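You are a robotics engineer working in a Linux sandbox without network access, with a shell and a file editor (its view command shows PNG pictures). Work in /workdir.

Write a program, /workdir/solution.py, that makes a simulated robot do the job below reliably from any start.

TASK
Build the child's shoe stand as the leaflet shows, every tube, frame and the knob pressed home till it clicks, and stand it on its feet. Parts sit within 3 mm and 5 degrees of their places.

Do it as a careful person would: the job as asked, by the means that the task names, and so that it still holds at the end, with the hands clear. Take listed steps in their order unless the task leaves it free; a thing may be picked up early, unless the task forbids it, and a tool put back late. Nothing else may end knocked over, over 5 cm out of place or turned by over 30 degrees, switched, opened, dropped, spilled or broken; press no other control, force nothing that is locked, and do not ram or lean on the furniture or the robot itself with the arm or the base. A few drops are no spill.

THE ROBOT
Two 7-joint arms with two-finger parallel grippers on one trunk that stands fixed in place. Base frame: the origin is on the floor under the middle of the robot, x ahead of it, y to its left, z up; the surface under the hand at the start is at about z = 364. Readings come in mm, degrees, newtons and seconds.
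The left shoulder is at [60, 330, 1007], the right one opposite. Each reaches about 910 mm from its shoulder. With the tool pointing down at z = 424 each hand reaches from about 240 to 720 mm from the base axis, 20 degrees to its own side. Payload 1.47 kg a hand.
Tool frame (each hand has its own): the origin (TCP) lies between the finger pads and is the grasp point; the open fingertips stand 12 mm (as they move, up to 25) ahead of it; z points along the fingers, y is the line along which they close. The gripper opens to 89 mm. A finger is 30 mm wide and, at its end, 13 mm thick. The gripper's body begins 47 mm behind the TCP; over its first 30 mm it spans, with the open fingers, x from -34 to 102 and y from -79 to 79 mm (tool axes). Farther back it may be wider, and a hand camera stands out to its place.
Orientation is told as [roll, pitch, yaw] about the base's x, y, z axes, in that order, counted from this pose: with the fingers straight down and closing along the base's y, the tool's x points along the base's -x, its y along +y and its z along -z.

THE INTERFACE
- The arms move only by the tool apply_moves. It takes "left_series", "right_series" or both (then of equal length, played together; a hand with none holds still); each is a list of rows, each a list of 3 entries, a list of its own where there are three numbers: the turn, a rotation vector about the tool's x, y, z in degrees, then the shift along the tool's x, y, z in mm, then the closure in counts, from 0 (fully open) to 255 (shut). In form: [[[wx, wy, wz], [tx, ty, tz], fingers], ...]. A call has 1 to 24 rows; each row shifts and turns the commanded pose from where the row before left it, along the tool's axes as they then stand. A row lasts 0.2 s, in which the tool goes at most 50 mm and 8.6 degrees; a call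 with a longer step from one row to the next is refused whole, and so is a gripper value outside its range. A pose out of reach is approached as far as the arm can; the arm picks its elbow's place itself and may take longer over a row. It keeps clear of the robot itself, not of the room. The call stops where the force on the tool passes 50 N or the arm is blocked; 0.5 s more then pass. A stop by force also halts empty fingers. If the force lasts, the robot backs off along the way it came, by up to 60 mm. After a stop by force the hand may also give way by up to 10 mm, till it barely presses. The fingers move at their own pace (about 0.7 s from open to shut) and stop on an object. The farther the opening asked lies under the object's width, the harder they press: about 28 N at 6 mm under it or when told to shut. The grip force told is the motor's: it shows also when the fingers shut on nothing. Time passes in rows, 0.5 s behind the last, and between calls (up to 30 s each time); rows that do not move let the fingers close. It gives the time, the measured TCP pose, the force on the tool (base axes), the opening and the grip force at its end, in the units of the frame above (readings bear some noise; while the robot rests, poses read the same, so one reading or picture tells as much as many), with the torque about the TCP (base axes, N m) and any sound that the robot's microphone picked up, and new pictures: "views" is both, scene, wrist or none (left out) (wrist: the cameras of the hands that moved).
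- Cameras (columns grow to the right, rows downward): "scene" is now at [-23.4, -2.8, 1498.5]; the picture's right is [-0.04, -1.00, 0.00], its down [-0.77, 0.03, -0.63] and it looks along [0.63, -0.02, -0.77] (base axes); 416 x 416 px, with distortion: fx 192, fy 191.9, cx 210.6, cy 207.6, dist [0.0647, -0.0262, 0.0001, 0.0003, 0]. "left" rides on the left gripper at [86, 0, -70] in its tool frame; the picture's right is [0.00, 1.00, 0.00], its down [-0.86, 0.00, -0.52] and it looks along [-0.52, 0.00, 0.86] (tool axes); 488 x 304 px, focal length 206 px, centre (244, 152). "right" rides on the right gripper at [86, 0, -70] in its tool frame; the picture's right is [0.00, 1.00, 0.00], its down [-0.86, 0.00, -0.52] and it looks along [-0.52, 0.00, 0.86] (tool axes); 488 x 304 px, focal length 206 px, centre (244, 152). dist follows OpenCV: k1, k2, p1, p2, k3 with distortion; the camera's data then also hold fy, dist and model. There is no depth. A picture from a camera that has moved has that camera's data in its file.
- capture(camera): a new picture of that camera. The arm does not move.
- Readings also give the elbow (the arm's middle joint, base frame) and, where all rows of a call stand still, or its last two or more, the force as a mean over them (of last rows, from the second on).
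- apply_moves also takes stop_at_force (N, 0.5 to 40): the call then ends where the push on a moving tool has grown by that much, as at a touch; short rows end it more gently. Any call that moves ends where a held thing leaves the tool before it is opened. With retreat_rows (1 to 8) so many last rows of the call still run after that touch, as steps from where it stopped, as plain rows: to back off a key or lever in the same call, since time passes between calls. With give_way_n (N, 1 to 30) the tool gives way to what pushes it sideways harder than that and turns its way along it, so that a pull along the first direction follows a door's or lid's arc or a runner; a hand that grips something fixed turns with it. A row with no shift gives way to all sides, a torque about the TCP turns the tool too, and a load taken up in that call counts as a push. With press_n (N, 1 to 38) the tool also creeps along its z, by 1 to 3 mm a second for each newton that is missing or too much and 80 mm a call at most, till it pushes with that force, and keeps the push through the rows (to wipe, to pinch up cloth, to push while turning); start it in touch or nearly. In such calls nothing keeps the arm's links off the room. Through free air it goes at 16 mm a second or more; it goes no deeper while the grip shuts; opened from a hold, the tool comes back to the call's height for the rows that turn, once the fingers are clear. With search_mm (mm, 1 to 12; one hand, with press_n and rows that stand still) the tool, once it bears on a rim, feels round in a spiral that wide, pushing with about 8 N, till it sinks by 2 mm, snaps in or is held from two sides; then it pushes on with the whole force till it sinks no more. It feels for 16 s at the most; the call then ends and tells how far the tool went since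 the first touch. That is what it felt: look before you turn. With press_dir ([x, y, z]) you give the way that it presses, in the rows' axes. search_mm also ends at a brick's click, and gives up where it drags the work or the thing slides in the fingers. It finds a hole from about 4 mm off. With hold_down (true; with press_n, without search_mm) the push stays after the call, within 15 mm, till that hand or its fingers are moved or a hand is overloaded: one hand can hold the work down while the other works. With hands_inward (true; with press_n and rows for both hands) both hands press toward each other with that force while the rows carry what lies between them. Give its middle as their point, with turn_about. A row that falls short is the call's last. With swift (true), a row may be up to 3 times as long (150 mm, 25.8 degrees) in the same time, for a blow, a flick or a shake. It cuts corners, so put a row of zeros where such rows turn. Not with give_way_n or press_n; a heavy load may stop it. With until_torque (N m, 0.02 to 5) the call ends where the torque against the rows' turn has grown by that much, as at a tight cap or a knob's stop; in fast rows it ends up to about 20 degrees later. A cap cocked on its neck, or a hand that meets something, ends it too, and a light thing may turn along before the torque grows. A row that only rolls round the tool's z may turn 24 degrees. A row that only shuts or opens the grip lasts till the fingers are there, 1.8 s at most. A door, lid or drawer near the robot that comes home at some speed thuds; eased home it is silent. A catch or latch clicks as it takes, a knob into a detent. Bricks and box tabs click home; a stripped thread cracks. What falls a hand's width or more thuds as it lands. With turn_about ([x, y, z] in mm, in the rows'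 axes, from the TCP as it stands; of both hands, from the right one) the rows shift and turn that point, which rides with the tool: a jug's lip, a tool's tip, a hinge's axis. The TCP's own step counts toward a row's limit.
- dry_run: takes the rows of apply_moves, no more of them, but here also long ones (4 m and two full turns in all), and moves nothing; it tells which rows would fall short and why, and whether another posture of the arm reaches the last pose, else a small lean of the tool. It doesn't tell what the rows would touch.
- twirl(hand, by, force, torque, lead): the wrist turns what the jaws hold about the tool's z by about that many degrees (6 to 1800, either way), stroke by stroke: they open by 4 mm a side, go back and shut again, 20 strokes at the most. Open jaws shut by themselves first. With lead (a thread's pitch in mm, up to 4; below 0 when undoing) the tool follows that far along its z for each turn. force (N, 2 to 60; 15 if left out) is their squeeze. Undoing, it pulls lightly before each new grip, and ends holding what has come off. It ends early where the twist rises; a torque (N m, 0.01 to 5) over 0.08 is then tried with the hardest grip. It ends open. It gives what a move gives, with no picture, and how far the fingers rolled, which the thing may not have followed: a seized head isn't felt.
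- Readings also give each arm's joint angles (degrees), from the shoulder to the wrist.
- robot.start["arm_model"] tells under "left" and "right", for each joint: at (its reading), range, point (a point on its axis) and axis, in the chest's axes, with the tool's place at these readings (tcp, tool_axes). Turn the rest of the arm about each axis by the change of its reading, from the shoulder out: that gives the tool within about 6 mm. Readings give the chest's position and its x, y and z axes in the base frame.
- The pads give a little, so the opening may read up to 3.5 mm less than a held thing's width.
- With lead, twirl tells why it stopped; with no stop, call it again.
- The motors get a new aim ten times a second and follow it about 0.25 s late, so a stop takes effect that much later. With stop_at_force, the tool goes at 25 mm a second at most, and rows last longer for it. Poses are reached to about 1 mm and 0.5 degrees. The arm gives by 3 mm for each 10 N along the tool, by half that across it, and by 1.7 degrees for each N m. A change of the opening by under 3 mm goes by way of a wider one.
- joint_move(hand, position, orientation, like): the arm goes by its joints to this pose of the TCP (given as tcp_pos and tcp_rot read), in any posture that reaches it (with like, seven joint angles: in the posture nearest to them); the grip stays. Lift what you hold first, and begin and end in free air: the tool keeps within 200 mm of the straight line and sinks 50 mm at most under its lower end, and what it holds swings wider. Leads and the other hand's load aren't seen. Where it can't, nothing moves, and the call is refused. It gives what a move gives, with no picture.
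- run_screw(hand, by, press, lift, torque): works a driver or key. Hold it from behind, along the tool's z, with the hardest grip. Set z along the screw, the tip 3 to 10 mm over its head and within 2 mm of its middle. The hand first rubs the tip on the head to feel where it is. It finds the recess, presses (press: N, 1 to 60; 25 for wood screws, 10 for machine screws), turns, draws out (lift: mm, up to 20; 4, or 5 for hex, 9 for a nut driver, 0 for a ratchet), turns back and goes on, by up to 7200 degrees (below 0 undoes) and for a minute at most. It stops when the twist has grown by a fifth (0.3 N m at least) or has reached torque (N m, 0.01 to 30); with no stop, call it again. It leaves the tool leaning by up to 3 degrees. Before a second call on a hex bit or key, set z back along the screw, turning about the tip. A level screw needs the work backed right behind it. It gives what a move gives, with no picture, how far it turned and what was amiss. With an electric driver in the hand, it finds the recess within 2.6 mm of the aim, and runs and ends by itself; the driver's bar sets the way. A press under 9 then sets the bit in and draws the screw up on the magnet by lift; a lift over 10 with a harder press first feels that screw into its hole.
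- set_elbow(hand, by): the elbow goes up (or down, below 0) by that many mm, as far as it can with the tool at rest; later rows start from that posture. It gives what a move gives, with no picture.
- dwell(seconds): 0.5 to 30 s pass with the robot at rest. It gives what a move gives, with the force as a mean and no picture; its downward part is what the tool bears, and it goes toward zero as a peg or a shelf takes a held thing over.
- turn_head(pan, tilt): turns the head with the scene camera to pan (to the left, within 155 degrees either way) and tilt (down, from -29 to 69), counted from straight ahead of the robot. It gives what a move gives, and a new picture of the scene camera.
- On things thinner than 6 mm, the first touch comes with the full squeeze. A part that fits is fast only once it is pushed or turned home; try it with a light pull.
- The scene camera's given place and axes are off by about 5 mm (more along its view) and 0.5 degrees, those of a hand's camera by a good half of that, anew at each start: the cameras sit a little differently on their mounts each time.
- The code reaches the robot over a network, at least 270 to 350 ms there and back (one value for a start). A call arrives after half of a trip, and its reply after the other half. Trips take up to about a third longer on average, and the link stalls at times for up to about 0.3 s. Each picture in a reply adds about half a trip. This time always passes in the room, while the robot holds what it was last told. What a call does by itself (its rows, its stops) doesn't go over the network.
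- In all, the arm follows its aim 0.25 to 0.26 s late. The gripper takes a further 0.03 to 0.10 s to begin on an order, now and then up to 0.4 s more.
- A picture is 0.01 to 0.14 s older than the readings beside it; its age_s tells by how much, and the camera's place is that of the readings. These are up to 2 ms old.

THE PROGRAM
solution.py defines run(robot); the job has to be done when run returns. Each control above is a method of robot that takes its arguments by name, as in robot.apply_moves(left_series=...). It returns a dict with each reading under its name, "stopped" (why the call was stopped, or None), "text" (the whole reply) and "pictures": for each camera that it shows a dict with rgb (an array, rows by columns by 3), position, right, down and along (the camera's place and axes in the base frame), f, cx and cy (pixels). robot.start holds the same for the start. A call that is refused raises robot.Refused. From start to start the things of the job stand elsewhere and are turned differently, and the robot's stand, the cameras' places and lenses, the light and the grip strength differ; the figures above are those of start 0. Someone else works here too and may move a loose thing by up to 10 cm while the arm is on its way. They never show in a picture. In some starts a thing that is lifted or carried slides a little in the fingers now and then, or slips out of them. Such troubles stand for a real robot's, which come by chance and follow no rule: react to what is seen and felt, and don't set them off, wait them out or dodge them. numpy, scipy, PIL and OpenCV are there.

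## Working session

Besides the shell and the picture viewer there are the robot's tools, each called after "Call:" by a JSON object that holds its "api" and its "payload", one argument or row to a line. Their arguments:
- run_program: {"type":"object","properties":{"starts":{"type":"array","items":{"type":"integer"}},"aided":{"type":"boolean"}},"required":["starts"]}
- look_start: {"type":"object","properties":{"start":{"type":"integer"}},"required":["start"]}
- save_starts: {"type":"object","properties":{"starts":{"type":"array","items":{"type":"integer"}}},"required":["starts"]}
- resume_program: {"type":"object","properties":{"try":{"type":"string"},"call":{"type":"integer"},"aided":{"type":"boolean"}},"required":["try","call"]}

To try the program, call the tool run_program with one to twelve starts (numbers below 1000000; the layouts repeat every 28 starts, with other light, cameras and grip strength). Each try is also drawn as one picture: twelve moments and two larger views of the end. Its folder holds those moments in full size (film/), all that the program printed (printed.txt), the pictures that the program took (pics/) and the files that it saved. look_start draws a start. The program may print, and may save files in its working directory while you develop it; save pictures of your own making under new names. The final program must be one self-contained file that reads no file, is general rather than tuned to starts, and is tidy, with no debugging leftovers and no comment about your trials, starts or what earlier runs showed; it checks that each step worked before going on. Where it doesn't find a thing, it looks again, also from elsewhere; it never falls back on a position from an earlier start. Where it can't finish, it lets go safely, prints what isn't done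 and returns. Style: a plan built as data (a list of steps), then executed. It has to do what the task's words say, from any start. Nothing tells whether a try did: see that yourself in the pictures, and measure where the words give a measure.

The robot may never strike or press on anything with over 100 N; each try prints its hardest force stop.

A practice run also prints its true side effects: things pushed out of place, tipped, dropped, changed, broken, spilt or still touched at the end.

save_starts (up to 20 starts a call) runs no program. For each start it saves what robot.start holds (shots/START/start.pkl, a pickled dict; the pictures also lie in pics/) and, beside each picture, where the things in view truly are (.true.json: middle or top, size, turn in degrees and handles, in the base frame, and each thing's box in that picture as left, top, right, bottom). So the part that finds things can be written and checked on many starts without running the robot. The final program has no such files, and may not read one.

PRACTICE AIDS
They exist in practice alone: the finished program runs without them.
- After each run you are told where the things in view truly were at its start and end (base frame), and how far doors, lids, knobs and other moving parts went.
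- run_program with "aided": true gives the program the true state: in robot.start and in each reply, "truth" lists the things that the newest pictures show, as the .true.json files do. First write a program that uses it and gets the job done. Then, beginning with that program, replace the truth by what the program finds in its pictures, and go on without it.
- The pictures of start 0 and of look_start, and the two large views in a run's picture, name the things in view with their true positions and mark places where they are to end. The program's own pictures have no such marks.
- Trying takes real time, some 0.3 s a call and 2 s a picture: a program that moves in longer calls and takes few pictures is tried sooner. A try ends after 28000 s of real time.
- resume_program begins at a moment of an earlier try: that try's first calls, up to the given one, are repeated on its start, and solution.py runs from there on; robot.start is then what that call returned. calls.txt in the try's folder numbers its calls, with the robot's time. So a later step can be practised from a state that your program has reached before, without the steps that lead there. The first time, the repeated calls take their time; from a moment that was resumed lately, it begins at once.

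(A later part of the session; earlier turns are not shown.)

```bash
cd /workdir; cat src/d_plan.py
```

```text
# ------------------------------------------------------------------ reach and room

SHOULDER = {"left": np.array([60.0, 330.0, 1007.0]), "right": np.array([60.0, -330.0, 1007.0])}
SIDE = {"left": 1, "right": -1}
WRIST_BACK, WRIST_OFFSET, WRIST_REACH = 247.0, 76.0, 638.0
UPPER_ARM, FOREARM = 298.0, 351.0
FINGER_TIP, FINGER_HALF = 24.5, 15.0


def outward(hand, place):
    """The direction from a shoulder to a place, seen from above."""
    return heading(np.asarray(place)[:2] - SHOULDER[hand][:2])


def facing(hand, tool):
    """How far the tool is turned from facing straight away from its shoulder."""
    return wrap(heading(tool[:3, 1]) + 90 - outward(hand, tool[:3, 3]))


def spare_reach(hand, tool):
    """How much farther the arm could stretch; below zero where the pose is not reached."""
    axis = tool[:3, 2]
    span = SHOULDER[hand] - (tool[:3, 3] - WRIST_BACK * axis)
    along = span @ axis
    spare = WRIST_REACH - np.hypot(along, norm(span - along * axis) - WRIST_OFFSET)
    return float(min(spare, 3 * (140 - abs(facing(hand, tool)))))


def hand_balls(opening):
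    """The gripper and wrist as balls (x, y, z, radius) in the tool frame."""
    half = opening / 2
    balls = [(0, 0, -82, 36), (0, 0, -125, 45), (0, 0, -170, 48), (0, 0, -215, 50), (0, 0, -250, 50),
             (88, 0, -79, 24), (55, 0, -104, 17)]
    for s in (1, -1):
        balls += [(x, s * (half + 5), z, 7) for x in (-9, 9) for z in (17, 2, -13)]
        balls += [(0, s * (half + 14), -30, 16), (0, s * (half / 2 + 36), -58, 20), (0, s * 26, -85, 34)]
        balls += [(0, s * 72, -64, 12), (0, s * 72, -50, 8), (-45, s * 7, -90, 15), (-45, s * 7, -108, 15)]
    return np.array(balls, float)


def frame_balls(colour):
    balls = [(*(np.array(a) + t * (np.array(b) - np.array(a))), 8, 8)
             for a, b in BARS for t in np.linspace(0.02, 0.98, 12)]
    balls += [(*s, z, 13) for s in SOCKETS for z in {13, max(13, BOSS_HEIGHT[colour] - 12)}]
    return np.array(balls, float)


def tube_balls(name):
    return np.array([[0, 0, z, TUBE_WIDTH[name] / 2] for z in np.linspace(6, TUBE_LENGTH - 6, 12)])


def part_balls(name):
    if name == "knob":
        return np.array([[0, 0, 15, 15.0]])
    return tube_balls(name) if name in TUBE_WIDTH else frame_balls(name)


def box(pose, size):
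    """A box that stands on the origin of the pose."""
    return pose @ rigid(None, [0, 0, size[2] / 2]), np.array(size, float) / 2


def frame_boxes(colour, pose):
    boxes = [box(pose @ flat(*(np.add(a, b) / 2), 0, heading(np.subtract(b, a))),
                 (norm(np.subtract(b, a)), BAR, BAR_HEIGHT[colour])) for a, b in BARS]
    return boxes + [box(pose @ flat(*s, 0, 0), (25, 25, BOSS_HEIGHT[colour])) for s in SOCKETS]


def box_corners(item):
    return apply(item[0], item[1] * np.array(list(itertools.product((1, -1), repeat=3))))


def arm_balls(hand, tools):
    """The middles of balls along the wrist and the forearm, with the elbow up."""
    axes = tools[:, :3, 2]
    back = tools[:, :3, 3] - WRIST_BACK * axes
    wrist = back + WRIST_OFFSET * unit(across(SHOULDER[hand] - back, axes))
    span = wrist - SHOULDER[hand]
    length = np.minimum(np.linalg.norm(span, axis=1, keepdims=True), UPPER_ARM + FOREARM - 1)
    along = (UPPER_ARM ** 2 - FOREARM ** 2 + length ** 2) / (2 * length)
    elbow = SHOULDER[hand] + along * unit(span) \
        + 0.8 * np.sqrt(np.maximum(UPPER_ARM ** 2 - along ** 2, 0)) * unit(across(np.array([0, 0, 1.0]), unit(span)))
    return np.vstack([wrist + share * (elbow - wrist) for share in (0, 0.15, 0.3, 0.45, 0.6)])


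def room(poses, balls, boxes, hand=None):
    """The least gap (40 at most) between the boxes and the balls, taken through the poses by that hand."""
    poses = np.array(poses)
    middles = (poses[:, None, :3, :3] @ balls[None, :, :3, None])[..., 0] + poses[:, None, :3, 3]
    middles, radii = middles.reshape(-1, 3), np.tile(balls[:, 3], len(poses))
    if hand:
        arm = arm_balls(hand, poses)
        middles, radii = np.vstack([middles, arm]), np.r_[radii, np.full(len(arm), 66.0)]
    least = 40.0
    for pose, half in boxes:
        near = abs(middles[:, 2] - pose[2, 3]) < abs(pose[2, :3]) @ half + radii + least
        if near.any():
            out = abs((middles[near] - pose[:3, 3]) @ pose[:3, :3]) - half
            distance = np.sqrt((np.maximum(out, 0) ** 2).sum(1)) + np.minimum(out.max(1), 0)
            least = min(least, float((distance - radii[near]).min()))
    return least


def bar_grasp(place, direction, tilt, clearance=2.0):
    """The tool, in a frame's axes, with its fingertips astride a bar and just off the table."""
    t = np.radians(tilt)
    ahead = FINGER_TIP * np.sin(t) - FINGER_HALF * np.cos(t) * min(tilt / 35, 1)
    along = np.array([np.cos(np.radians(direction)), np.sin(np.radians(direction))])
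    return tool_at([*(np.array(place) - ahead * along),
                    FINGER_TIP * np.cos(t) + FINGER_HALF * np.sin(t) + clearance], direction, tilt)


def frame_grasps():
    """(cost, tool in the frame's axes); those near the frame's middle cost least."""
    roof = heading([110 - KNEE, -RAIL])
    bars = [(0, (35, 0), 90), (14, (-80, 0), 90), (18, (-15, RAIL), 0), (18, (-15, -RAIL), 0),
            (22, (88, 43), roof), (22, (88, -43), -roof)]
    return [(cost + abs(tilt - 22) * 0.35, bar_grasp(place, direction + back, tilt))
            for cost, place, direction in bars for back in (0, 180) for tilt in range(0, 60, 5)]


FRAME_GRASPS = frame_grasps()
BAR_OPENING, FRAME_HOVER = 32.0, 22.0
TUBE_GRIP = TUBE_LENGTH - 14        # where a tube is held, from its lower end


def carry_ways(hand, start, hover):
    """Ways for a frame from where it lies to just over its place, the simplest first."""
    high = hover[2, 3] - start[2, 3]
    for lift in (50, 170):
        up = shifted(start, z=lift)
        if lift > high:
            yield [start, up, shifted(hover, z=lift - high), hover]
            yield [start, up, flat(*hover[:2, 3], up[2, 3], yaw_of(start)), shifted(hover, z=lift - high), hover]
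    for aside, x in itertools.product((SIDE[hand] * 230, SIDE[hand] * 290, SIDE[hand] * 360, -SIDE[hand] * 250), (40, -20, -80)):
        via = shifted(hover, x=x, y=aside, z=max(10, 75 - high))
        over = shifted(hover, z=max(0, 75 - high))
        for lift in (75, 130, 35):
            up = shifted(start, z=lift)
            yield [start, up, via, over, hover]
            yield [start, up, flat(*via[:2, 3], max(up[2, 3], start[2, 3] + 75), yaw_of(start)), via, over, hover]


def plan_carry(colour, start, goal, boxes, worst=np.inf):
    """The best (hand, grasp, way of the frame) to take a frame to just over its goal, or None."""
    hover = shifted(goal, z=FRAME_HOVER)
    balls, body = hand_balls(BAR_OPENING), frame_balls(colour)
    tight = min(2, room([start], body, boxes) - 1.5)
    choices = []
    for hand, (cost, grasp) in itertools.product(SIDE, FRAME_GRASPS):
        spare = min(spare_reach(hand, pose @ grasp) for pose in (start, shifted(start, z=60), goal, shifted(hover, z=20)))
        cost += 0.5 * max(0, 25 - spare)
        if spare > 0 and cost < worst:
            choices.append((cost, hand, grasp))
    ways = {hand: [[way, None, None] for way in carry_ways(hand, start, hover)] for hand in SIDE}
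    for _, hand, grasp in sorted(choices, key=lambda item: item[0]):
        if room([shifted(pose, z=z) @ grasp for pose in (start, goal) for z in (0, 30, 60)], balls, boxes, hand) < 3:
            continue
        for entry in ways[hand]:
            way, steps, free = entry
            if free is False or any(spare_reach(hand, pose @ grasp) < 0 for pose in way):
                continue
            if free is None:
                steps = entry[1] = between(way[1:], 25, 8)
                free = entry[2] = (room(between([shifted(start, z=32), way[1]], 15, 8), body, boxes) > tight
                                   and room(steps, body, boxes) > 8)
            if free and all(spare_reach(hand, pose @ grasp) >= 0 for pose in steps) \
                    and room([pose @ grasp for pose in steps], balls, boxes, hand) > 10:
                return hand, grasp, way
    return None


END_OVER_END = rigid(turn([180, 0, 0]), [0, 0, TUBE_LENGTH])


def lying_grasp(pose, table, along, skew, back, tilt, depth):
    """The tool with its fingertips astride a lying tube, so far from the tube's lower end, and the
    tube's pose when the pads, which come down askew to it, have turned it their way."""
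    place = apply(pose, [0, 0, along])
    pinched = flat(*place, skew) @ shifted(pose, *-place)
    tool = bar_grasp(place[:2], heading(pinched[:3, 2]) + back, tilt, max(2, place[2] - table - depth))
    return shifted(tool, z=table), pinched


def plan_pickup(name, pose, table, boxes):
    """(hand, the tube's pose with its upper end left free, grasp, opening) for a lying tube, or None."""
    attitudes = [(0, tilt) for tilt in (0, 15, 30, 45, 55, 65)] + [(180, tilt) for tilt in (0, 30, 45)]
    depths = (11, TUBE_WIDTH[name] / 2 - 3) if apply(pose, [0, 0, TUBE_LENGTH / 2])[2] > table + 15 else (11,)
    for askew, play, needed in ((0, 16, 2), (0, 9, 0), (20, 18, 0), (0, 6, -3), (35, 26, 0), (20, 14, -3)):
        choices, opening = [], TUBE_WIDTH[name] + play
        for hand, end, along, skew, (back, tilt), depth in itertools.product(
                SIDE, (pose, pose @ END_OVER_END), range(6, 71, 8), {askew, -askew}, attitudes, depths):
            tool = lying_grasp(end, table, along, skew, back, tilt, depth)[0]
            spare = min(spare_reach(hand, tool), spare_reach(hand, shifted(tool, z=60)))
            if spare > 5 and (along < 25 or not back or not tilt):
                cost = 0.4 * abs(tilt - 10) + 0.2 * back + 0.2 * abs(along - 55) + 0.2 * abs(facing(hand, tool)) \
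                    + 0.03 * abs(tool[1, 3] - SHOULDER[hand][1]) + max(0, 30 - spare) - depth
                choices.append((cost, hand, end, (along, skew, back, tilt, depth), tool))
        for _, hand, end, grasp, tool in sorted(choices, key=lambda item: item[0]):
            if room([shifted(tool, z=z) for z in (0, 20, 40, 60)], hand_balls(opening), boxes, hand) > needed:
                return hand, end, grasp, opening
    return None


def plan_handover(giver, taker, held, tilt, place):
    """The giver's tool pose and the taker's grasp for passing a tube on with both arms at ease.

    The two hands close square to each other, so that between them they set the tube straight.
    """
    def strain(hand, tool):
        turned = turn_of(inv(tool_at(place, outward(hand, place), 35)) @ tool)
        return norm(turned * [1, 1, 0.45]) ** 2 + 200 * max(0, 40 - spare_reach(hand, tool @ flat(0, 0, -35, 0)))

    choices = []
    for turned, lean, roll, side in itertools.product(range(-60, 61, 15), range(30, 76, 15), range(-120, 121, 15), (90, -90)):
        tool = tool_at([0, 0, 0], outward(giver, place) + turned, lean) @ flat(0, 0, 0, roll)
        tool = shifted(tool, *(place - apply(tool @ held, [0, 0, TUBE_LENGTH / 2])))
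        grasp = tool_at([0, 0, TUBE_GRIP], side, tilt)
        choices.append((strain(giver, tool) + strain(taker, tool @ held @ grasp), tool, grasp))
    return min(choices, key=lambda item: item[0])[1:]


def least_tilt(hand, places, azimuth=None, spare=25, tilts=range(25, 65, 5)):
    """The most upright tilt of the tool with which the hand reaches all the places."""
    for tilt in tilts:
        if all(spare_reach(hand, tool_at(place, outward(hand, place) if azimuth is None else azimuth, tilt)) > spare
               for place in places):
            return tilt
    return None


def find_way(hand, start, goal, balls, boxes):
    """Tool poses from start to goal, over or round whatever stands between."""
    ways = []
    sideways = [(0, 0), (0, 140 * SIDE[hand]), (0, 240 * SIDE[hand]), (0, -140 * SIDE[hand]), (-140, 0)]
    for rise, (x, y), end in itertools.product((0, 40, 80, 130, 190, 250, 320), sideways, (0, 1)):
        top = min(start[2, 3], goal[2, 3]) + rise
        a, b = (shifted(pose, z=max(0, top - pose[2, 3])) for pose in (start, goal))
        vias = [shifted((a, b)[end], x, y, max(a[2, 3], b[2, 3]) - (a, b)[end][2, 3])] if x or y else []
        if abs(facing(hand, a) - facing(hand, b)) > 120:       # the wrist must turn by way of its middle
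            place = vias[0][:3, 3] if vias else (a[:3, 3] + b[:3, 3]) / 2
            half = (facing(hand, a) + facing(hand, b)) / 2 + outward(hand, place) - heading(a[:3, 1]) - 90
            vias = [rigid(turn([0, 0, half]) @ a[:3, :3], place)]
        if vias or not end:
            way = [start, a, *vias, b, goal]
            ways.append((sum(gap(p, q)[0] for p, q in zip(way, way[1:])) + 3 * abs(x), way))
    tight = min(12, room([start, goal], balls, boxes, hand)) - 1.5
    short = min(0, spare_reach(hand, start), spare_reach(hand, goal)) - 1
    best = min(0, tight), None
    for _, way in sorted(ways, key=lambda item: item[0]):
        over = [way[1]] + between(way[1:-1], 20, 8)
        legs = between(way[:2], 20, 8) + between(way[-2:], 20, 8)
        if all(spare_reach(hand, pose) > short for pose in over) and room(legs, balls, boxes, hand) > tight:
            free = room(over, balls, boxes, hand)
            if free > 12:
                return way[1:]
            best = max(best, (free, way[1:]), key=lambda item: item[0])
    if best[1] is None:
        raise Trouble(f"the {hand} hand has no free way")
    return best[1]


def carried(balls, pose):
    """Balls given in a part's axes, in the axes of the tool that holds it at this pose."""
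    return np.c_[apply(pose, balls[:, :3]), balls[:, 3]]


STAND_LIFT = 30.0


def raising_way(base, end):
    """Poses of the blue frame as the stand is tipped over its feet, lifted, and brought upright over its place."""
    feet = apply(base, [FOOT, 0, 0])
    way = []
    for angle in np.linspace(0, 90, 19):
        share = np.interp(angle, [20, 85], [0, 1])
        place = feet + share * (end[:3, 3] - feet) + [0, 0, np.interp(angle, [30, 52], [0, STAND_LIFT])]
        way.append(rigid(blend(base, end, share)[:3, :3] @ turn([0, -angle, 0]), place) @ rigid(None, [-FOOT, 0, 0]))
    return way
```

```bash
cd /workdir; cat src/f_bench.py; cat dev/wrap.py
```

```text
# ------------------------------------------------------------------ what is on the table

FRAMES = ("blue", "white", "red")
END_FOR_END = flat(SOCKETS[0, 0] + SOCKETS[2, 0], 0, 0, 180)       # a frame looks much the same turned so
HOLES = (-2 * HOLE_PITCH, -HOLE_PITCH, 0.0, HOLE_PITCH, 2 * HOLE_PITCH)
HANDY_X = 695.0      # up to here both hands reach all of the stand as it lies
ENOUGH = {"blue": 60, "white": 50, "red": 60, "left": 50, "right": 50, "knob": 12, "shelf": 40, "handrail": 40}


def kind(name):
    """The boards are named after the hand on whose side they lie."""
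    return "board" if name in SIDE else name


class Bench:
    """Where the things are, as last seen."""

    def __init__(self):
        self.z = TABLE_GUESS
        self.near = self.far = self.sides = self.leaflet = None
        self.poses = {}
        self.stock = {board: dict.fromkeys(HOLES, "shelf") for board in SIDE}
        self.built = []
        self.astray = {}        # things that may lie anyhow, and about where
        self.filled = {colour: set() for colour in FRAMES}

    def seat(self, name, place):
        """The pose of a tube's lower end in a board's hole or a frame's socket."""
        if name in SIDE:
            return self.poses[name] @ flat(place, HOLE_ROW, HOLE_FLOOR, 90)
        return self.poses[name] @ flat(*SOCKETS[place], BOSS_HEIGHT[name] - SOCKET_DEPTH, 0)

    def over(self, colour, socket):
        """Where the tool is when it holds a tube over a socket."""
        return apply(self.seat(colour, socket), [0, 0, TUBE_GRIP + 50])

    @staticmethod
    def middle(name, pose):
        length = TUBE_LENGTH if name in TUBE_WIDTH else KNOB_HEIGHT if name == "knob" else 0
        return apply(pose, [0, 0, length / 2])

    def boxes_of(self, name):
        pose = self.poses[name]
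        if name == "knob":
            return [box(pose, (KNOB_WIDTH, KNOB_WIDTH, KNOB_HEIGHT))]
        if name in TUBE_WIDTH:
            return [box(pose, (TUBE_WIDTH[name], TUBE_WIDTH[name], TUBE_LENGTH))]
        if name in SIDE:
            return [box(pose, (240, 120, BOARD_HEIGHT))] + [
                box(self.seat(name, place), (16, 16, TUBE_LENGTH)) for place in self.stock[name]]
        return frame_boxes(name, pose) + [
            box(self.seat(name, socket), (16, 16, TUBE_LENGTH)) for socket in self.filled[name]]

    def things(self, without=()):
        return [item for name in self.poses if name not in without for item in self.boxes_of(name)]

    def boxes(self, without=()):
        """All that a hand or its load must keep clear of, but for the table top."""
        if self.leaflet is None:
            return self.things(without)
        foot = rigid(turn([0, 20, 0]), [self.far, np.mean(self.leaflet), self.z])
        return self.things(without) + [box(foot @ flat(20, 0, 0, 0), (40, np.ptp(self.leaflet), 300))]

    def table(self):
        return box(flat(self.near + 400, np.mean(self.sides), self.z - 30, 0), (800, np.ptp(self.sides), 30))

    def on_table(self, points, margin=0):
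        x, y = np.asarray(points)[..., 0], np.asarray(points)[..., 1]
        return bool(((x > self.near + margin) & (y > self.sides[0] + margin) & (y < self.sides[1] - margin)).all())

    def fit(self, views, name, pose=None, freedom=None, **options):
        pose = self.poses[name] if pose is None else pose
        blockers = [box_corners(item) for item in self.things([] if name in (*SIDE, *self.built) else [name])]
        if name in self.built and lean_of(pose) > 20:
            blockers = []
        blockers = [corners for corners in blockers if corners[:, 2].max() > pose[2, 3] + 35]
        shape = "fallen knob" if name == "knob" and lean_of(pose) > 45 else kind(name)
        return Fit(views, shape, pose, freedom or (ROUND if shape == "knob" else FLAT), blockers, **options)

    def levels(self, name):
        """The heights at which a thing may rest."""
        if name in self.built:
            return [self.z + LEVEL[name]]
        if name == "knob":
            return [self.z + BOARD_HEIGHT, self.z]
        if name not in self.astray:
            return [self.z]
        if name in TUBE_WIDTH:
            tops = [LEVEL[colour] + BOSS_HEIGHT[colour] - 5 for colour in self.built[1:]]
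        else:
            tops = [LEVEL[name] + 8] * bool(self.built)
        return [self.z + height for height in (5, BOARD_HEIGHT, *tops)]

    def guesses(self, view, name, around=None, reach=0):
        """Rough poses of a thing in a view, near a place or anywhere on the table, the best first."""
        area = (self.near - 10, self.far + 80, *self.sides) if around is None else (
            around[0] - reach, around[0] + reach, around[1] - reach, around[1] + reach)
        shapes, blockers = [kind(name)], []
        if name == "knob" and self.built:
            shapes.append("fallen knob")
        if name in (*TUBE_WIDTH, "knob") and self.built:
            alike = [item for other in ("white", "knob") if other in self.poses and other != name
                     for item in self.boxes_of(other)]
            tall = [item for item in self.boxes([name]) if item[1][2] > 50]
            floor = box(flat(self.near - 200, np.mean(self.sides), self.z, 0), (400, 1400, 0))
            blockers = [box_corners(item) for item in (*alike, *tall, floor)]
        poses = []
        for _, pose in sorted((found for shape in shapes for z in self.levels(name)
                               for found in search(view, shape, z, area, 3, blockers)), key=lambda found: -found[0]):
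            if name in SIDE and abs(wrap(yaw_of(pose) - yaw_of(self.poses[name]))) > 90:
                pose = pose @ flat(0, 0, 0, 180)
            if self.plausible(name, pose):
                poses.append(pose)
        return poses

    def plausible(self, name, pose):
        if name == "knob":
            over = any((abs(apply(inv(self.poses[board]), pose[:3, 3])[:2]) < [120, 60]).all() for board in SIDE)
            loose = [item for colour in FRAMES if colour in self.poses and colour not in self.built
                     for item in self.boxes_of(colour)]
            return over == (pose[2, 3] > self.z + 20) and pose[0, 3] < self.far - 20 \
                and room([flat(*pose[:2, 3], self.z + 5, 0)], np.array([[0, 0, 0, 1.0]]), loose) > 8
        return name not in SIDE or all(gap(pose, self.poses[other])[0] > 100 for other in SIDE if other != name)

    def spot(self, view, name, around, reach):
        """Searches one view for a thing that rests level; returns its best fit, or None."""
        fits = [self.fit([view], name, pose) for pose in self.guesses(view, name, around, reach)]
        if name in FRAMES:
            fits += [self.fit([view], name, fit.pose @ END_FOR_END) for fit in fits]
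        fits = [fit for fit in fits if fit.good(ENOUGH[name] * 1.5, 0.65)]
        return max(fits, key=lambda fit: fit.count * fit.share, default=None)

    def spot_knob(self, views, places, reach, least):
        """Searches near these places for the knob; returns the fit on which most views agree, if at least so many do."""
        fits = list(filter(None, (self.spot(view, "knob", place, reach) for view in views for place in places)))
        log('knobs', [(np.round(self.middle("knob", f.pose)).tolist(), f.count, round(f.share, 2), round(lean_of(f.pose))) for f in fits])  # DEV

        def votes(fit):
            return sum(norm(self.middle("knob", fit.pose) - self.middle("knob", other.pose)) < 10 for other in fits)

        return max((fit for fit in fits if votes(fit) >= least),
                   key=lambda fit: (votes(fit), fit.count * fit.share), default=None)

    def spot_slanted(self, views, name, around):
        """Searches several views for a thing that may lie at a slant; returns its best fit, or None."""
        def best(poses):
            fits = [self.fit(views, name, pose, FREE, spans=(12, 9, 7, 5, 3, 2)) for pose in poses]
            return max((fit for fit in fits if self.could_rest(name, fit.pose)),
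                       key=lambda fit: fit.count * fit.share, default=None)

        fit = best([pose for view in views for pose in self.guesses(view, name, around, 130)[:4]])
        if fit and name in TUBE_WIDTH:
            fit = best([fit.pose @ flat(0, 0, along, 0) for along in (0, -15, 15, -35, 35, -60, 60)])
        elif fit:
            fit = best([fit.pose, fit.pose @ END_FOR_END])
        log('     slanted', *((fit.count, fit.share, six(fit.pose)) if fit else [None]))  # DEV
        if not fit or not fit.good(ENOUGH[name] * 3, 0.74 if name in TUBE_WIDTH else 0.5):
            return None
        level = self.resting(name, fit.pose)
        if abs(apply(fit.pose, part_balls(name)[:, :3]) - apply(level, part_balls(name)[:, :3])).max() < 4:
            fit.pose = level
        return fit

    def could_rest(self, name, pose):
        """Whether a thing would lie on something at this pose, neither sunk into it nor in the air."""
        if name in TUBE_WIDTH and abs(lean_of(pose) - 90) > 35:
            return False
        sunk = -6 if name in TUBE_WIDTH else -14
        return sunk < room([pose], part_balls(name), [*self.boxes([name]), self.table()]) < 10

    def resting(self, name, pose):
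        """The pose of a thing that has come to rest level on the table under this pose."""
        if name in TUBE_WIDTH and lean_of(pose) > 45:
            return flat(*self.middle(name, pose)[:2], self.z, heading(pose[:3, 2])) @ SHAPES[name].lying
        return flat(*pose[:2, 3], self.z, yaw_of(pose))

    def update(self, view, name):
        """Corrects a thing's pose from a view; returns whether the view shows it about where it was."""
        fit = self.fit([view], name)
        log('   see', name, fit.count, fit.share, six(inv(self.poses[name]) @ fit.pose)[[0, 1, 5]])  # DEV
        enough = 25 if name in self.built and fit.share >= 0.8 else ENOUGH[name]
        if not fit.good(enough, 0.85 if name == "knob" else 0.7):
            other = self.spot(view, name, self.poses[name][:3, 3], 130)
            if other and other.count > 1.15 * fit.count:
                log('   spotted', name, other.count, other.share, six(inv(self.poses[name]) @ other.pose)[[0, 1, 5]])  # DEV
                distance, turned = gap(other.pose, self.poses[name])
                self.move(name, other.pose)
                return distance < 20 and turned < 20
        if fit.good(enough):
            self.move(name, fit.pose)
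        return fit.good(enough)

    def add_built(self, name):
        self.built.append(name)
        self.astray.pop(name, None)

    def piece(self, name):
        """The parts that are in one piece with this one."""
        return self.built if name in self.built else [name]

    def move(self, name, pose):
        for other in set(self.piece(name)) - {name}:
            self.poses[other] = pose @ inv(self.poses[name]) @ self.poses[other]
        self.poses[name] = pose

    def calibrate(self, views):
        """Finds how a hand's camera sits on its mount, and with it where the things in its views lie."""
        eye = views[0].eye
        for spans in ((9, 6, 4), (3, 2)):
            seen = {}
            for name in (*FRAMES, *SIDE):
                fits = [fit for fit in (self.fit([view], name, spans=spans) for view in views) if fit.good(80, 0.5)]
                fits = [fit for fit in fits if gap(fit.pose, fits[0].pose)[0] < 15]
                if len(fits) > 1:
                    seen[name] = fits
            if len(seen) < 2:
                raise Trouble("too little was seen to calibrate a hand's camera")

            def poses(x):
                return [fits[0].pose @ flat(x[6 + 3 * i], x[7 + 3 * i], 0, x[8 + 3 * i])
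                        for i, fits in enumerate(seen.values())]

            def errors(x):
                return np.concatenate([trace.errors(pose, trace.view.camera @ nudge(x[:6]))
                                       for pose, fits in zip(poses(x), seen.values())
                                       for fit in fits for trace in fit.traces])

            x = solve(errors, [3, 3, 3, 0.4, 0.4, 0.4] + [10, 10, 5] * len(seen))
            log('calib', six(eye.error @ nudge(x[:6])), float(np.median(abs(errors(x)))), {k: len(v) for k, v in seen.items()})  # DEV
            eye.error = eye.error @ nudge(x[:6])
            self.poses.update(zip(seen, poses(x)))

    def read_stock(self, views, board):
        """Finds the black handrail, which tells along which side of the board the tubes stand."""
        def brightness(choice):
            pose = self.poses[board] @ flat(0, 0, 0, choice[0]) @ flat(choice[1], HOLE_ROW, 0, 0)
            line = apply(pose, [[0, 0, z] for z in range(60, 141, 8)])
            values = []
            for view in views:
                pixels = view.project(line)
                shown = view.inside(pixels) & (view.sample(view.hidden(), pixels) < 0.5)
                values += list(view.sample(view.map("grey"), pixels)[shown])
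            return np.mean(values) if len(values) > 5 else np.inf

        half_turn, place = min(itertools.product((0, 180), HOLES), key=brightness)
        log('stock', board, half_turn, place, np.array([brightness(c) for c in itertools.product((0, 180), HOLES)]))  # DEV
        self.poses[board] = self.poses[board] @ flat(0, 0, 0, half_turn)
        self.stock[board] = {**dict.fromkeys(HOLES, "shelf"), place: "handrail"}

    def choose_site(self):
        """The blue frame's place: apex toward the robot, as far from the edge as is handy, clear of all else."""
        body, boxes = frame_balls("blue"), self.boxes(["blue"])
        middle = (self.poses["left"][1, 3] + self.poses["right"][1, 3]) / 2
        best = np.inf, None
        for x, y, yaw in itertools.product(self.near + np.arange(135, 216, 10), range(-90, 91, 10), (180, 172, 188)):
            pose = flat(x, middle + y, self.z, yaw)
            free = room([pose], body, boxes)
            cost = 3 * max(0, 22 - free) + 0.4 * abs(x + 0.4 * abs(middle + y) - HANDY_X) \
                + 0.1 * abs(y) + 0.15 * abs(middle + y) + 0.8 * abs(yaw - 180)
            if free > 3 and cost < best[0]:
                best = cost, pose
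        if best[1] is None:
            raise Trouble("there is no room to build")
        return best[1]

    def free_places(self, name, close_to):
        """Where else a part could rest on the table, the nearest places first."""
        body, boxes = part_balls(name), self.boxes([name])
        middle = self.middle(name, close_to)
        attitude = shifted(self.resting(name, close_to), -middle[0], -middle[1])
        places = itertools.product(np.arange(self.near + 60, self.far - 20, 30),
                                   np.arange(self.sides[0] + 60, self.sides[1] - 60, 40), range(-180, 180, 30))
        for x, y, turned in sorted(places, key=lambda p: norm(p[:2] - middle[:2]) + 1.2 * abs(p[2])):
            pose = flat(x, y, 0, turned) @ attitude
            if self.on_table(apply(pose, body[:, :3]), 10 if name in FRAMES else 45) and room([pose], body, boxes) > 10:
                yield pose

    def standing_place(self):
        """Where the blue frame's feet go when the stand is raised, so that all its feet are clear."""
        base = self.poses["blue"]
        feet = np.array([[-w, v, 10, 10] for w in range(0, int(STAND_LENGTH) + 1, 15) for v in (-RAIL, 0, RAIL)], float)
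        boxes = self.boxes(self.built)
        x = self.near + np.clip((self.far - self.near - STAND_LENGTH) / 2 - 15, 25, 50)
        places = [flat(x, base[1, 3] + y, self.z, yaw) for y in range(-100, 101, 10) for yaw in (180, 172, 188)]
        return min(places, key=lambda pose: 3 * max(0, 20 - room([pose], feet, boxes))
                   + 0.1 * abs(pose[1, 3] - base[1, 3]) + 0.3 * abs(wrap(yaw_of(pose) - yaw_of(base))))


import pickle,time,base64
STATE = __STATE__
T0=time.time()
LOG=open('log.txt','w')
def log(*a): print(*[np.round(x,2) if isinstance(x,(float,np.ndarray,np.floating)) else x for x in a],flush=True,file=LOG)
import warnings; warnings.simplefilter('ignore')
def six(T): return np.r_[T[:3,3],Rotation.from_matrix(T[:3,:3]).as_euler('xyz',degrees=True)]
np.set_printoptions(suppress=True,linewidth=200)
class Rec:
    def __init__(s,robot): s.r=robot; s.log=[]; s.start=robot.start; s.Refused=robot.Refused; s.n=0; s.first=0
    def __getattr__(s,name):
        f=getattr(s.r,name)
        def g(**k):
            s.n+=1
            r=f(**k); s.log.append((s.n,name,k,r))
            if 'heard' in r['text']: log('   #',s.n,[l for l in r['text'].split('\n') if 'heard' in l])
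            if r.get('stopped') and 'as much as was asked' not in str(r['stopped']): log('   #',s.n,'STOP',r['stopped'])
            return r
        return g
def tube_truth(job,name,pose):
    m=apply(pose,[0,0,70]); T=[t for n,nm,k,r in job.link.robot.log[-1:] for t in r.get('truth') or [] if t['name']==name+' tube']
    if not T: return np.round(m),round(lean_of(pose))
    t=min(T,key=lambda t:norm(m-t['centre'])); d=apply(inv(flat(*m,heading(pose[:3,2]))),t['centre'])
    return 'at %s off %s lean %.0f/%.0f'%(np.round(m).astype(int),np.round(d).astype(int),90-abs(90-lean_of(pose)),90-abs(90-t.get('tilt',0)))
def dump(job,number):
    return dict(number=number,n=job.link.robot.n,bench=job.bench.__dict__,arms={h:(a.eye.__dict__,a.offset,a.closure) for h,a in job.arms.items()})
def dev_step(job,number,text):
    rec=job.link.robot
    if number==0 and STATE:
        st=pickle.loads(base64.b64decode(STATE)); rec.first=st['number']; rec.n=st['n']
        job.bench.__dict__.update(st['bench'])
        for h,(e,o,c) in st['arms'].items():
            a=job.arms[h]; a.eye.__dict__.update(e); a.offset=o; a.closure=c; a.aim=a.pose
    if number<rec.first: return True
    log('==',number,text,'call',rec.n,'t',job.link.state.get('clock'),round(time.time()-T0))
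    pickle.dump(dump(job,number),open(f'state{rec.n}.pkl','wb'))
real_run=run
def run(robot):
    rec=Rec(robot)
    try: real_run(rec); log('end',rec.n,round(time.time()-T0))
    finally: pickle.dump(rec.log,open('log.pkl','wb'))
```

```bash
cd /workdir; ls runs/032_start418; awk '/== 9 /,0' runs/032_start418/log.txt | grep -v "^   see\|slanted" | cut -c1-170 | head -120
```

```text
calls.txt
film
film.png
log.pkl
log.txt
pics
printed.txt
solution.py
state0.pkl
state100.pkl
state116.pkl
state132.pkl
state154.pkl
state180.pkl
state326.pkl
state33.pkl
state344.pkl
state360.pkl
state380.pkl
state400.pkl
state414.pkl
state50.pkl
state67.pkl
state84.pkl
== 9 press the other lower shelf tube into the white frame call 180 t 342.3 326
  took shelf 12.9 [-0.25  0.28  1.08 -0.22 -0.1  -0.18]
   # 189 ['heard: thud']
   # 189 STOP stopped in row 9 (right hand): the held thing left the tool; the commanded pose is now the measured one
TROUBLE 189 a shelf tube slipped from the fingers
  recover shelf 0.0 [ 757.5  -111.68 1068.41  180.    -24.9    17.2 ]
  took shelf 0.1 [-0.31 -0.21 -1.47  0.11 -0.1  -0.02]
  took shelf 0.0 [-1.45  0.66 -1.45 -0.26  0.4  -0.23]
  find shelf [ 708.42 -215.18  742.5 ] [ 840.09 -102.1   743.84   14.99   79.21 -147.1 ] 139 0.9
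TROUBLE 221 a shelf tube lies where no hand can take it
  find shelf [ 774.48 -122.98  756.49] None
  find shelf [844. -92. 740.] None
  unwind right [69.2, 7.9, -50.6, 156.9, -13.0, -35.1, 12.8] True
  find shelf [608. -92. 740.] None
  find shelf [ 844. -298.  740.] None
  find shelf [ 608. -298.  740.] None
  find shelf [844. 114. 740.] None
  find shelf [608. 114. 740.] None
  find shelf [ 844. -504.  740.] None
  find shelf [ 608. -504.  740.] None
  find shelf [844. 320. 740.] None
  find shelf [608. 320. 740.] None
TROUBLE 325 a shelf tube was not found
GAVE UP a shelf tube was not found
== 10 press an upper shelf tube into the white frame call 326 t 617.5 672
  took shelf 12.9 [-0.85  0.19 -1.16 -0.25 -0.4  -0.12]
   # 342 ['heard: snap']
  press 10 [-0.53  0.31  0.13] [ 0.1 -1.4  0.7] 12.9 1
== 11 press the other upper shelf tube into the white frame call 344 t 645.8 694
  took shelf 12.8 [ 0.79  1.94  0.81  0.12 -0.1  -0.03]
   # 358 ['heard: snap']
  press 10 [0.05 0.52 0.22] [ 0.5 -0.8  0.9] 12.8 1
== 12 press a handrail tube into the white frame call 360 t 673.6 716
  took handrail 18.2 [-1.52 -0.78  2.73 -0.1  -0.2  -0.01]
  press 10 [-0.18 -1.48 11.77] [-0.8 -0.1  0.5] 18.2 0
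   # 378 ['heard: snap']
  press 10 [-0.63  0.02  0.46] [-0.7 -0.7  0.6] 18.2 1
== 13 press the red frame on call 380 t 707.9 743
  review red 0.38 0.37 2.83
  review left 0.22 0.22 2.83
  review right 0.22 0.22 2.83
  plan right [-14.36 -78.    30.54] 180.0 25.0 5 [ 675.63  -60.38 1022.     -0.      0.    179.25]
  took red 12.3 [-0.51  0.89  0.25 -0.01  0.1   0.02]
  in hand [-0.22  0.29  0.11 -0.42  0.13 -0.28] 325 0.93 12.3
  in hand [-0.17  0.09  0.77 -0.12 -0.03  0.05] 330 0.92 12.3
   # 397 ['heard: snap']
  press 5 [-0.38 -0.41 -1.5 ] [-0.4  1.6 -0.8] 12.3 1
== 14 press the knob on call 400 t 742.1 771
  took knob 26.8 [-0.78 -1.74 -1.44  0.09 -0.2   0.02]
   # 412 ['heard: snap']
  press 10 [-0.9  -0.14  0.07] [0.2 0.4 0.8] 26.8 1
== 15 stand it on its feet call 414 t 767.2 790
  stand seen 0.41 [676.   -60.81 740.     0.     0.   179.87]
  find red [ 676.    -60.81 1022.  ] [ 673.61  -59.99 1022.     -0.      0.   -179.32] 391 0.94
  raise right [110.   0. 190.] 180.0 120.0
DROP stand row 11 of 19
TROUBLE 429 the red frame slipped from the fingers
  recover red 0.0 [ 688.62  -63.13 1072.21 -179.4   -66.7    -0.1 ]
  stand seen 0.63 [670.65 -38.08 865.   174.68 -90.     0.  ]
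end 438 843
```

```bash
cd /workdir; awk '/== 13 /,0' runs/032_start409/log.txt | cut -c1-170 | head -60; ls runs/032_start409; head -30 runs/032_start409/log.txt | cut -c1-250
```

```text
== 13 press the red frame on call 231 t 414.3 389
  review red 0.38 0.39 6.32
  review left 0.19 0.19 2.83
  review right 0.21 0.21 2.83
  plan right [89.94 39.21 30.41] 117.15 40.0 4 [ 890.   -222.    740.      0.      0.    175.78]
   see red 15 0.03 [ 0.31 -1.42 -0.1 ]
   spotted red 430 0.83 [35.24 47.29 -0.32]
  find red [ 897.13 -184.57  740.  ] [ 897.35 -184.71  740.      0.      0.    -94.47] 344 0.87
TROUBLE 241 no way was found for the red frame
  review red 0.38 0.38 2.83
  review left 0.2 0.2 2.83
  review right 0.21 0.21 2.83
TROUBLE 246 no way was found for the red frame
  review red 0.38 0.38 2.83
  review left 0.2 0.2 2.83
  review right 0.21 0.21 2.83
TROUBLE 250 no way was found for the red frame
  review red 0.38 0.38 2.83
  review left 0.2 0.2 2.83
  review right 0.21 0.21 2.83
TROUBLE 254 no way was found for the red frame
  review red 0.38 0.38 2.83
  review left 0.2 0.2 2.83
  review right 0.21 0.21 2.83
TROUBLE 258 no way was found for the red frame
end 258 631
calls.txt
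film
film.png
log.pkl
log.txt
pics
printed.txt
solution.py
state0.pkl
state112.pkl
state126.pkl
state147.pkl
state164.pkl
state183.pkl
state200.pkl
state215.pkl
state231.pkl
state32.pkl
state49.pkl
state63.pkl
state80.pkl
state96.pkl
MODES 409 {15: 'd'}
== 0 find the parts call 0 t 0.0 0
calib [ 0.04  2.33  4.53  0.13  0.01 -0.36] 0.24 {'blue': 4, 'white': 2, 'red': 4, 'right': 3}
calib [ 0.08  2.48  4.61  0.15 -0.01 -0.41] 0.22 {'blue': 4, 'white': 2, 'red': 4, 'right': 4}
stock right 0 94.0 [0.77 0.75 0.69 0.72 0.26 1.12 1.12 1.06 1.   1.15]
calib [ 0.1  -1.77  3.74 -0.19 -0.08  0.35] 0.23 {'blue': 4, 'white': 4, 'red': 2, 'left': 3}
calib [ 0.06 -1.86  3.8  -0.19 -0.07  0.36] 0.23 {'blue': 4, 'white': 4, 'red': 2, 'left': 4}
stock left 0 -94.0 [0.3  0.81 0.82 0.86 0.9  0.83 0.86 0.97 1.02 1.08]
knobs [([665.0, -82.0, 782.0], 36, 1.0, 0), ([665.0, -81.0, 782.0], 35, 0.97, 0), ([665.0, -82.0, 782.0], 36, 1.0, 0), ([664.0, -82.0, 782.0], 36, 1.0, 0), ([665.0, -81.0, 782.0], 35, 0.97, 0), ([664.0, -81.0, 782.0], 35, 0.97, 0)]
{'blue': [722.6, 104.4, 740.0, -94.3], 'white': [887.5, 333.3, 740.0, -94.2], 'red': [852.6, -145.9, 740.0, -94.2], 'left': [681.3, 394.1, 740.0, -96.9], 'right': [680.8, -175.7, 740.0, -89.8], 'knob': [664.6, -82.4, 767.0, -0.0]} 560.0 1008.0 (-442.
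== 1 lay the blue frame in front call 32 t 75.5 103
  plan left [35.   -0.32 30.15] 90.0 20.0 4 [695.    99.22 740.     0.     0.   180.  ]
   see blue 489 0.84 [-0.45  0.04  0.12]
  took blue 12.0 [-0.38  0.02 -0.22 -0.09 -0.2  -0.04]
  in hand [-0.03 -0.55 -0.   -0.18 -0.02 -0.01] 520 0.91 12.0
  in hand [-0.05 -0.01  0.05  0.01 -0.1  -0.11] 457 0.8 12.0
   see blue 484 0.9 [ 0.61 -0.34  0.07]
== 2 press a lower shelf tube into the blue frame call 49 t 111.6 137
   see left 171 1.0 [ 0.07  0.04 -0.02]
  took shelf 12.7 [-0.68  2.43 -0.2   0.36  0.2   0.1 ]
   see blue 146 0.94 [ 0.46 -0.59 -0.14]
   # 61 ['heard: snap']
  press 10 [0.15 0.18 0.43] [-0.2  0.4  0.5] 12.7 1
== 3 press the other lower shelf tube into the blue frame call 63 t 137.2 155
   see left 168 1.0 [-0.19  0.17  0.1 ]
  took shelf 13.1 [-0.51  0.32  1.58 -0.   -0.3   0.01]
   see blue 191 0.86 [ 0.63 -0.58  0.26]
   # 78 ['heard: snap']
  press 10 [1.76 1.01 0.27] [-0.6 -0.2 -0.1] 13.1 1
== 4 press an upper shelf tube into the blue frame call 80 t 164.6 176
```

```bash
cd /workdir; cat dev/plan_moved.py; cat dev/plan_all.py | head -60; cat dev/mk.py
```

```text
import sys; sys.path.insert(0,'/workdir/dev')
from plan_all import *
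for s in map(int,sys.argv[2:]):
    rng=np.random.default_rng(s); out=f'{s} '
    for rep in range(int(sys.argv[1])):
        job=Job.__new__(Job); b=job.bench=bench_for(s); site=b.choose_site(); c=('white','red','red')[rep%3]
        b.poses['blue']=site; b.built=['blue']; b.filled['blue']=set(range(5)); b.stock['left']={}
        if c=='red': b.poses['white']=shifted(site,z=136); b.built.append('white'); b.filled['white']=set(range(5)); b.stock['right']={}
        p0=b.poses[c]
        for _ in range(100):
            a=rng.uniform(0,7); r=rng.uniform(40,100); p=shifted(p0,r*np.cos(a),r*np.sin(a))@flat(0,0,0,rng.uniform(-25,25)); pts=apply(p,frame_balls(c)[:,:3])
            if room([p],frame_balls(c),b.boxes([c]))>3 and b.on_table(pts,10) and pts[:,0].max()<b.near+520: break
        b.poses[c]=p; t0=time.time(); goal=shifted(site,z=LEVEL[c])
        try:
            (h,g,way),end=job.plan_frame(c,goal); out+=f" {c[0]}{'' if end is goal else 'V'}{time.time()-t0:.0f}"
        except Trouble as e: out+=f' {c[0]}FAIL{xyw(p).round()}{time.time()-t0:.0f}'
    print(out,flush=True)
import sys; sys.path.insert(0,'/workdir/dev')
from t2 import *
def bench_for(s):
    b=Bench(); b.poses=layout(s); mid=(b.poses['left'][1,3]+b.poses['right'][1,3])/2
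    b.near=560 if s==17 else 510; b.far=b.near+440; b.sides=(mid-545,mid+545); b.leaflet=(mid-210,mid+240)
    b.stock['left'][-94.]='handrail'; b.stock['right'][94.]='handrail'
    return b
if __name__=='__main__':
  for s in (map(int,sys.argv[1:]) if sys.argv[1:] else range(28)):
    job=Job.__new__(Job); b=job.bench=bench_for(s); t0=time.time(); out=f'{s} '
    try:
        site=b.choose_site(); out+=str(xyw(site).round().astype(int))+' '
        for c,order in (('blue',(0,1,2,3,4)),('white',(1,0,3,2,4)),('red',())):
            goal=shifted(site,z=LEVEL[c]); (h,g,way),end=job.plan_frame(c,goal)
            out+=f"|{h[0]}({g[0,3]:.0f},{g[1,3]:.0f})t{180-lean_of(g):.0f} {'' if c!='red' else 'x%d'%min(w[0,3] for w in way)}{'' if end is goal else 'VIA'+str(xyw(end).round())} "
            b.poses[c]=goal; b.built.append(c)
            for k in order:
                h,place,tool=job.choose_tube(c,k,[(bd,p) for bd in SIDE for p,t in b.stock[bd].items() if t==tube_for(k)],TUBE_OPENING); tilt=180-lean_of(tool); out+=h[0]+place[0][0]+str(round(tilt))+' '
                T=b.seat(*place)@tool; w=b.stock[place[0]].pop(place[1])
                G=shifted(b.seat(c,k),z=47); G=tool_at((G@tool)[:3,3],outward(h,G[:3,3]),tilt)
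                find_way(h,shifted(T,z=50),G,np.vstack([hand_balls(13),carried(tube_balls(w),inv(tool))]),b.boxes())
                b.filled[c].add(k)
    except Trouble as e: out+=' TROUBLE '+str(e)
    print(out,round(time.time()-t0),flush=True)
import sys,glob,base64
# mk.py wrapper [state.pkl]
src=''.join(open(f).read() for f in sorted(glob.glob('/workdir/src/*.py')))
w=open(sys.argv[1]).read()
w=w.replace('__STATE__',repr(base64.b64encode(open(sys.argv[2],'rb').read()).decode()) if len(sys.argv)>2 else 'None')
open('/workdir/solution.py','w').write(src+w)
```

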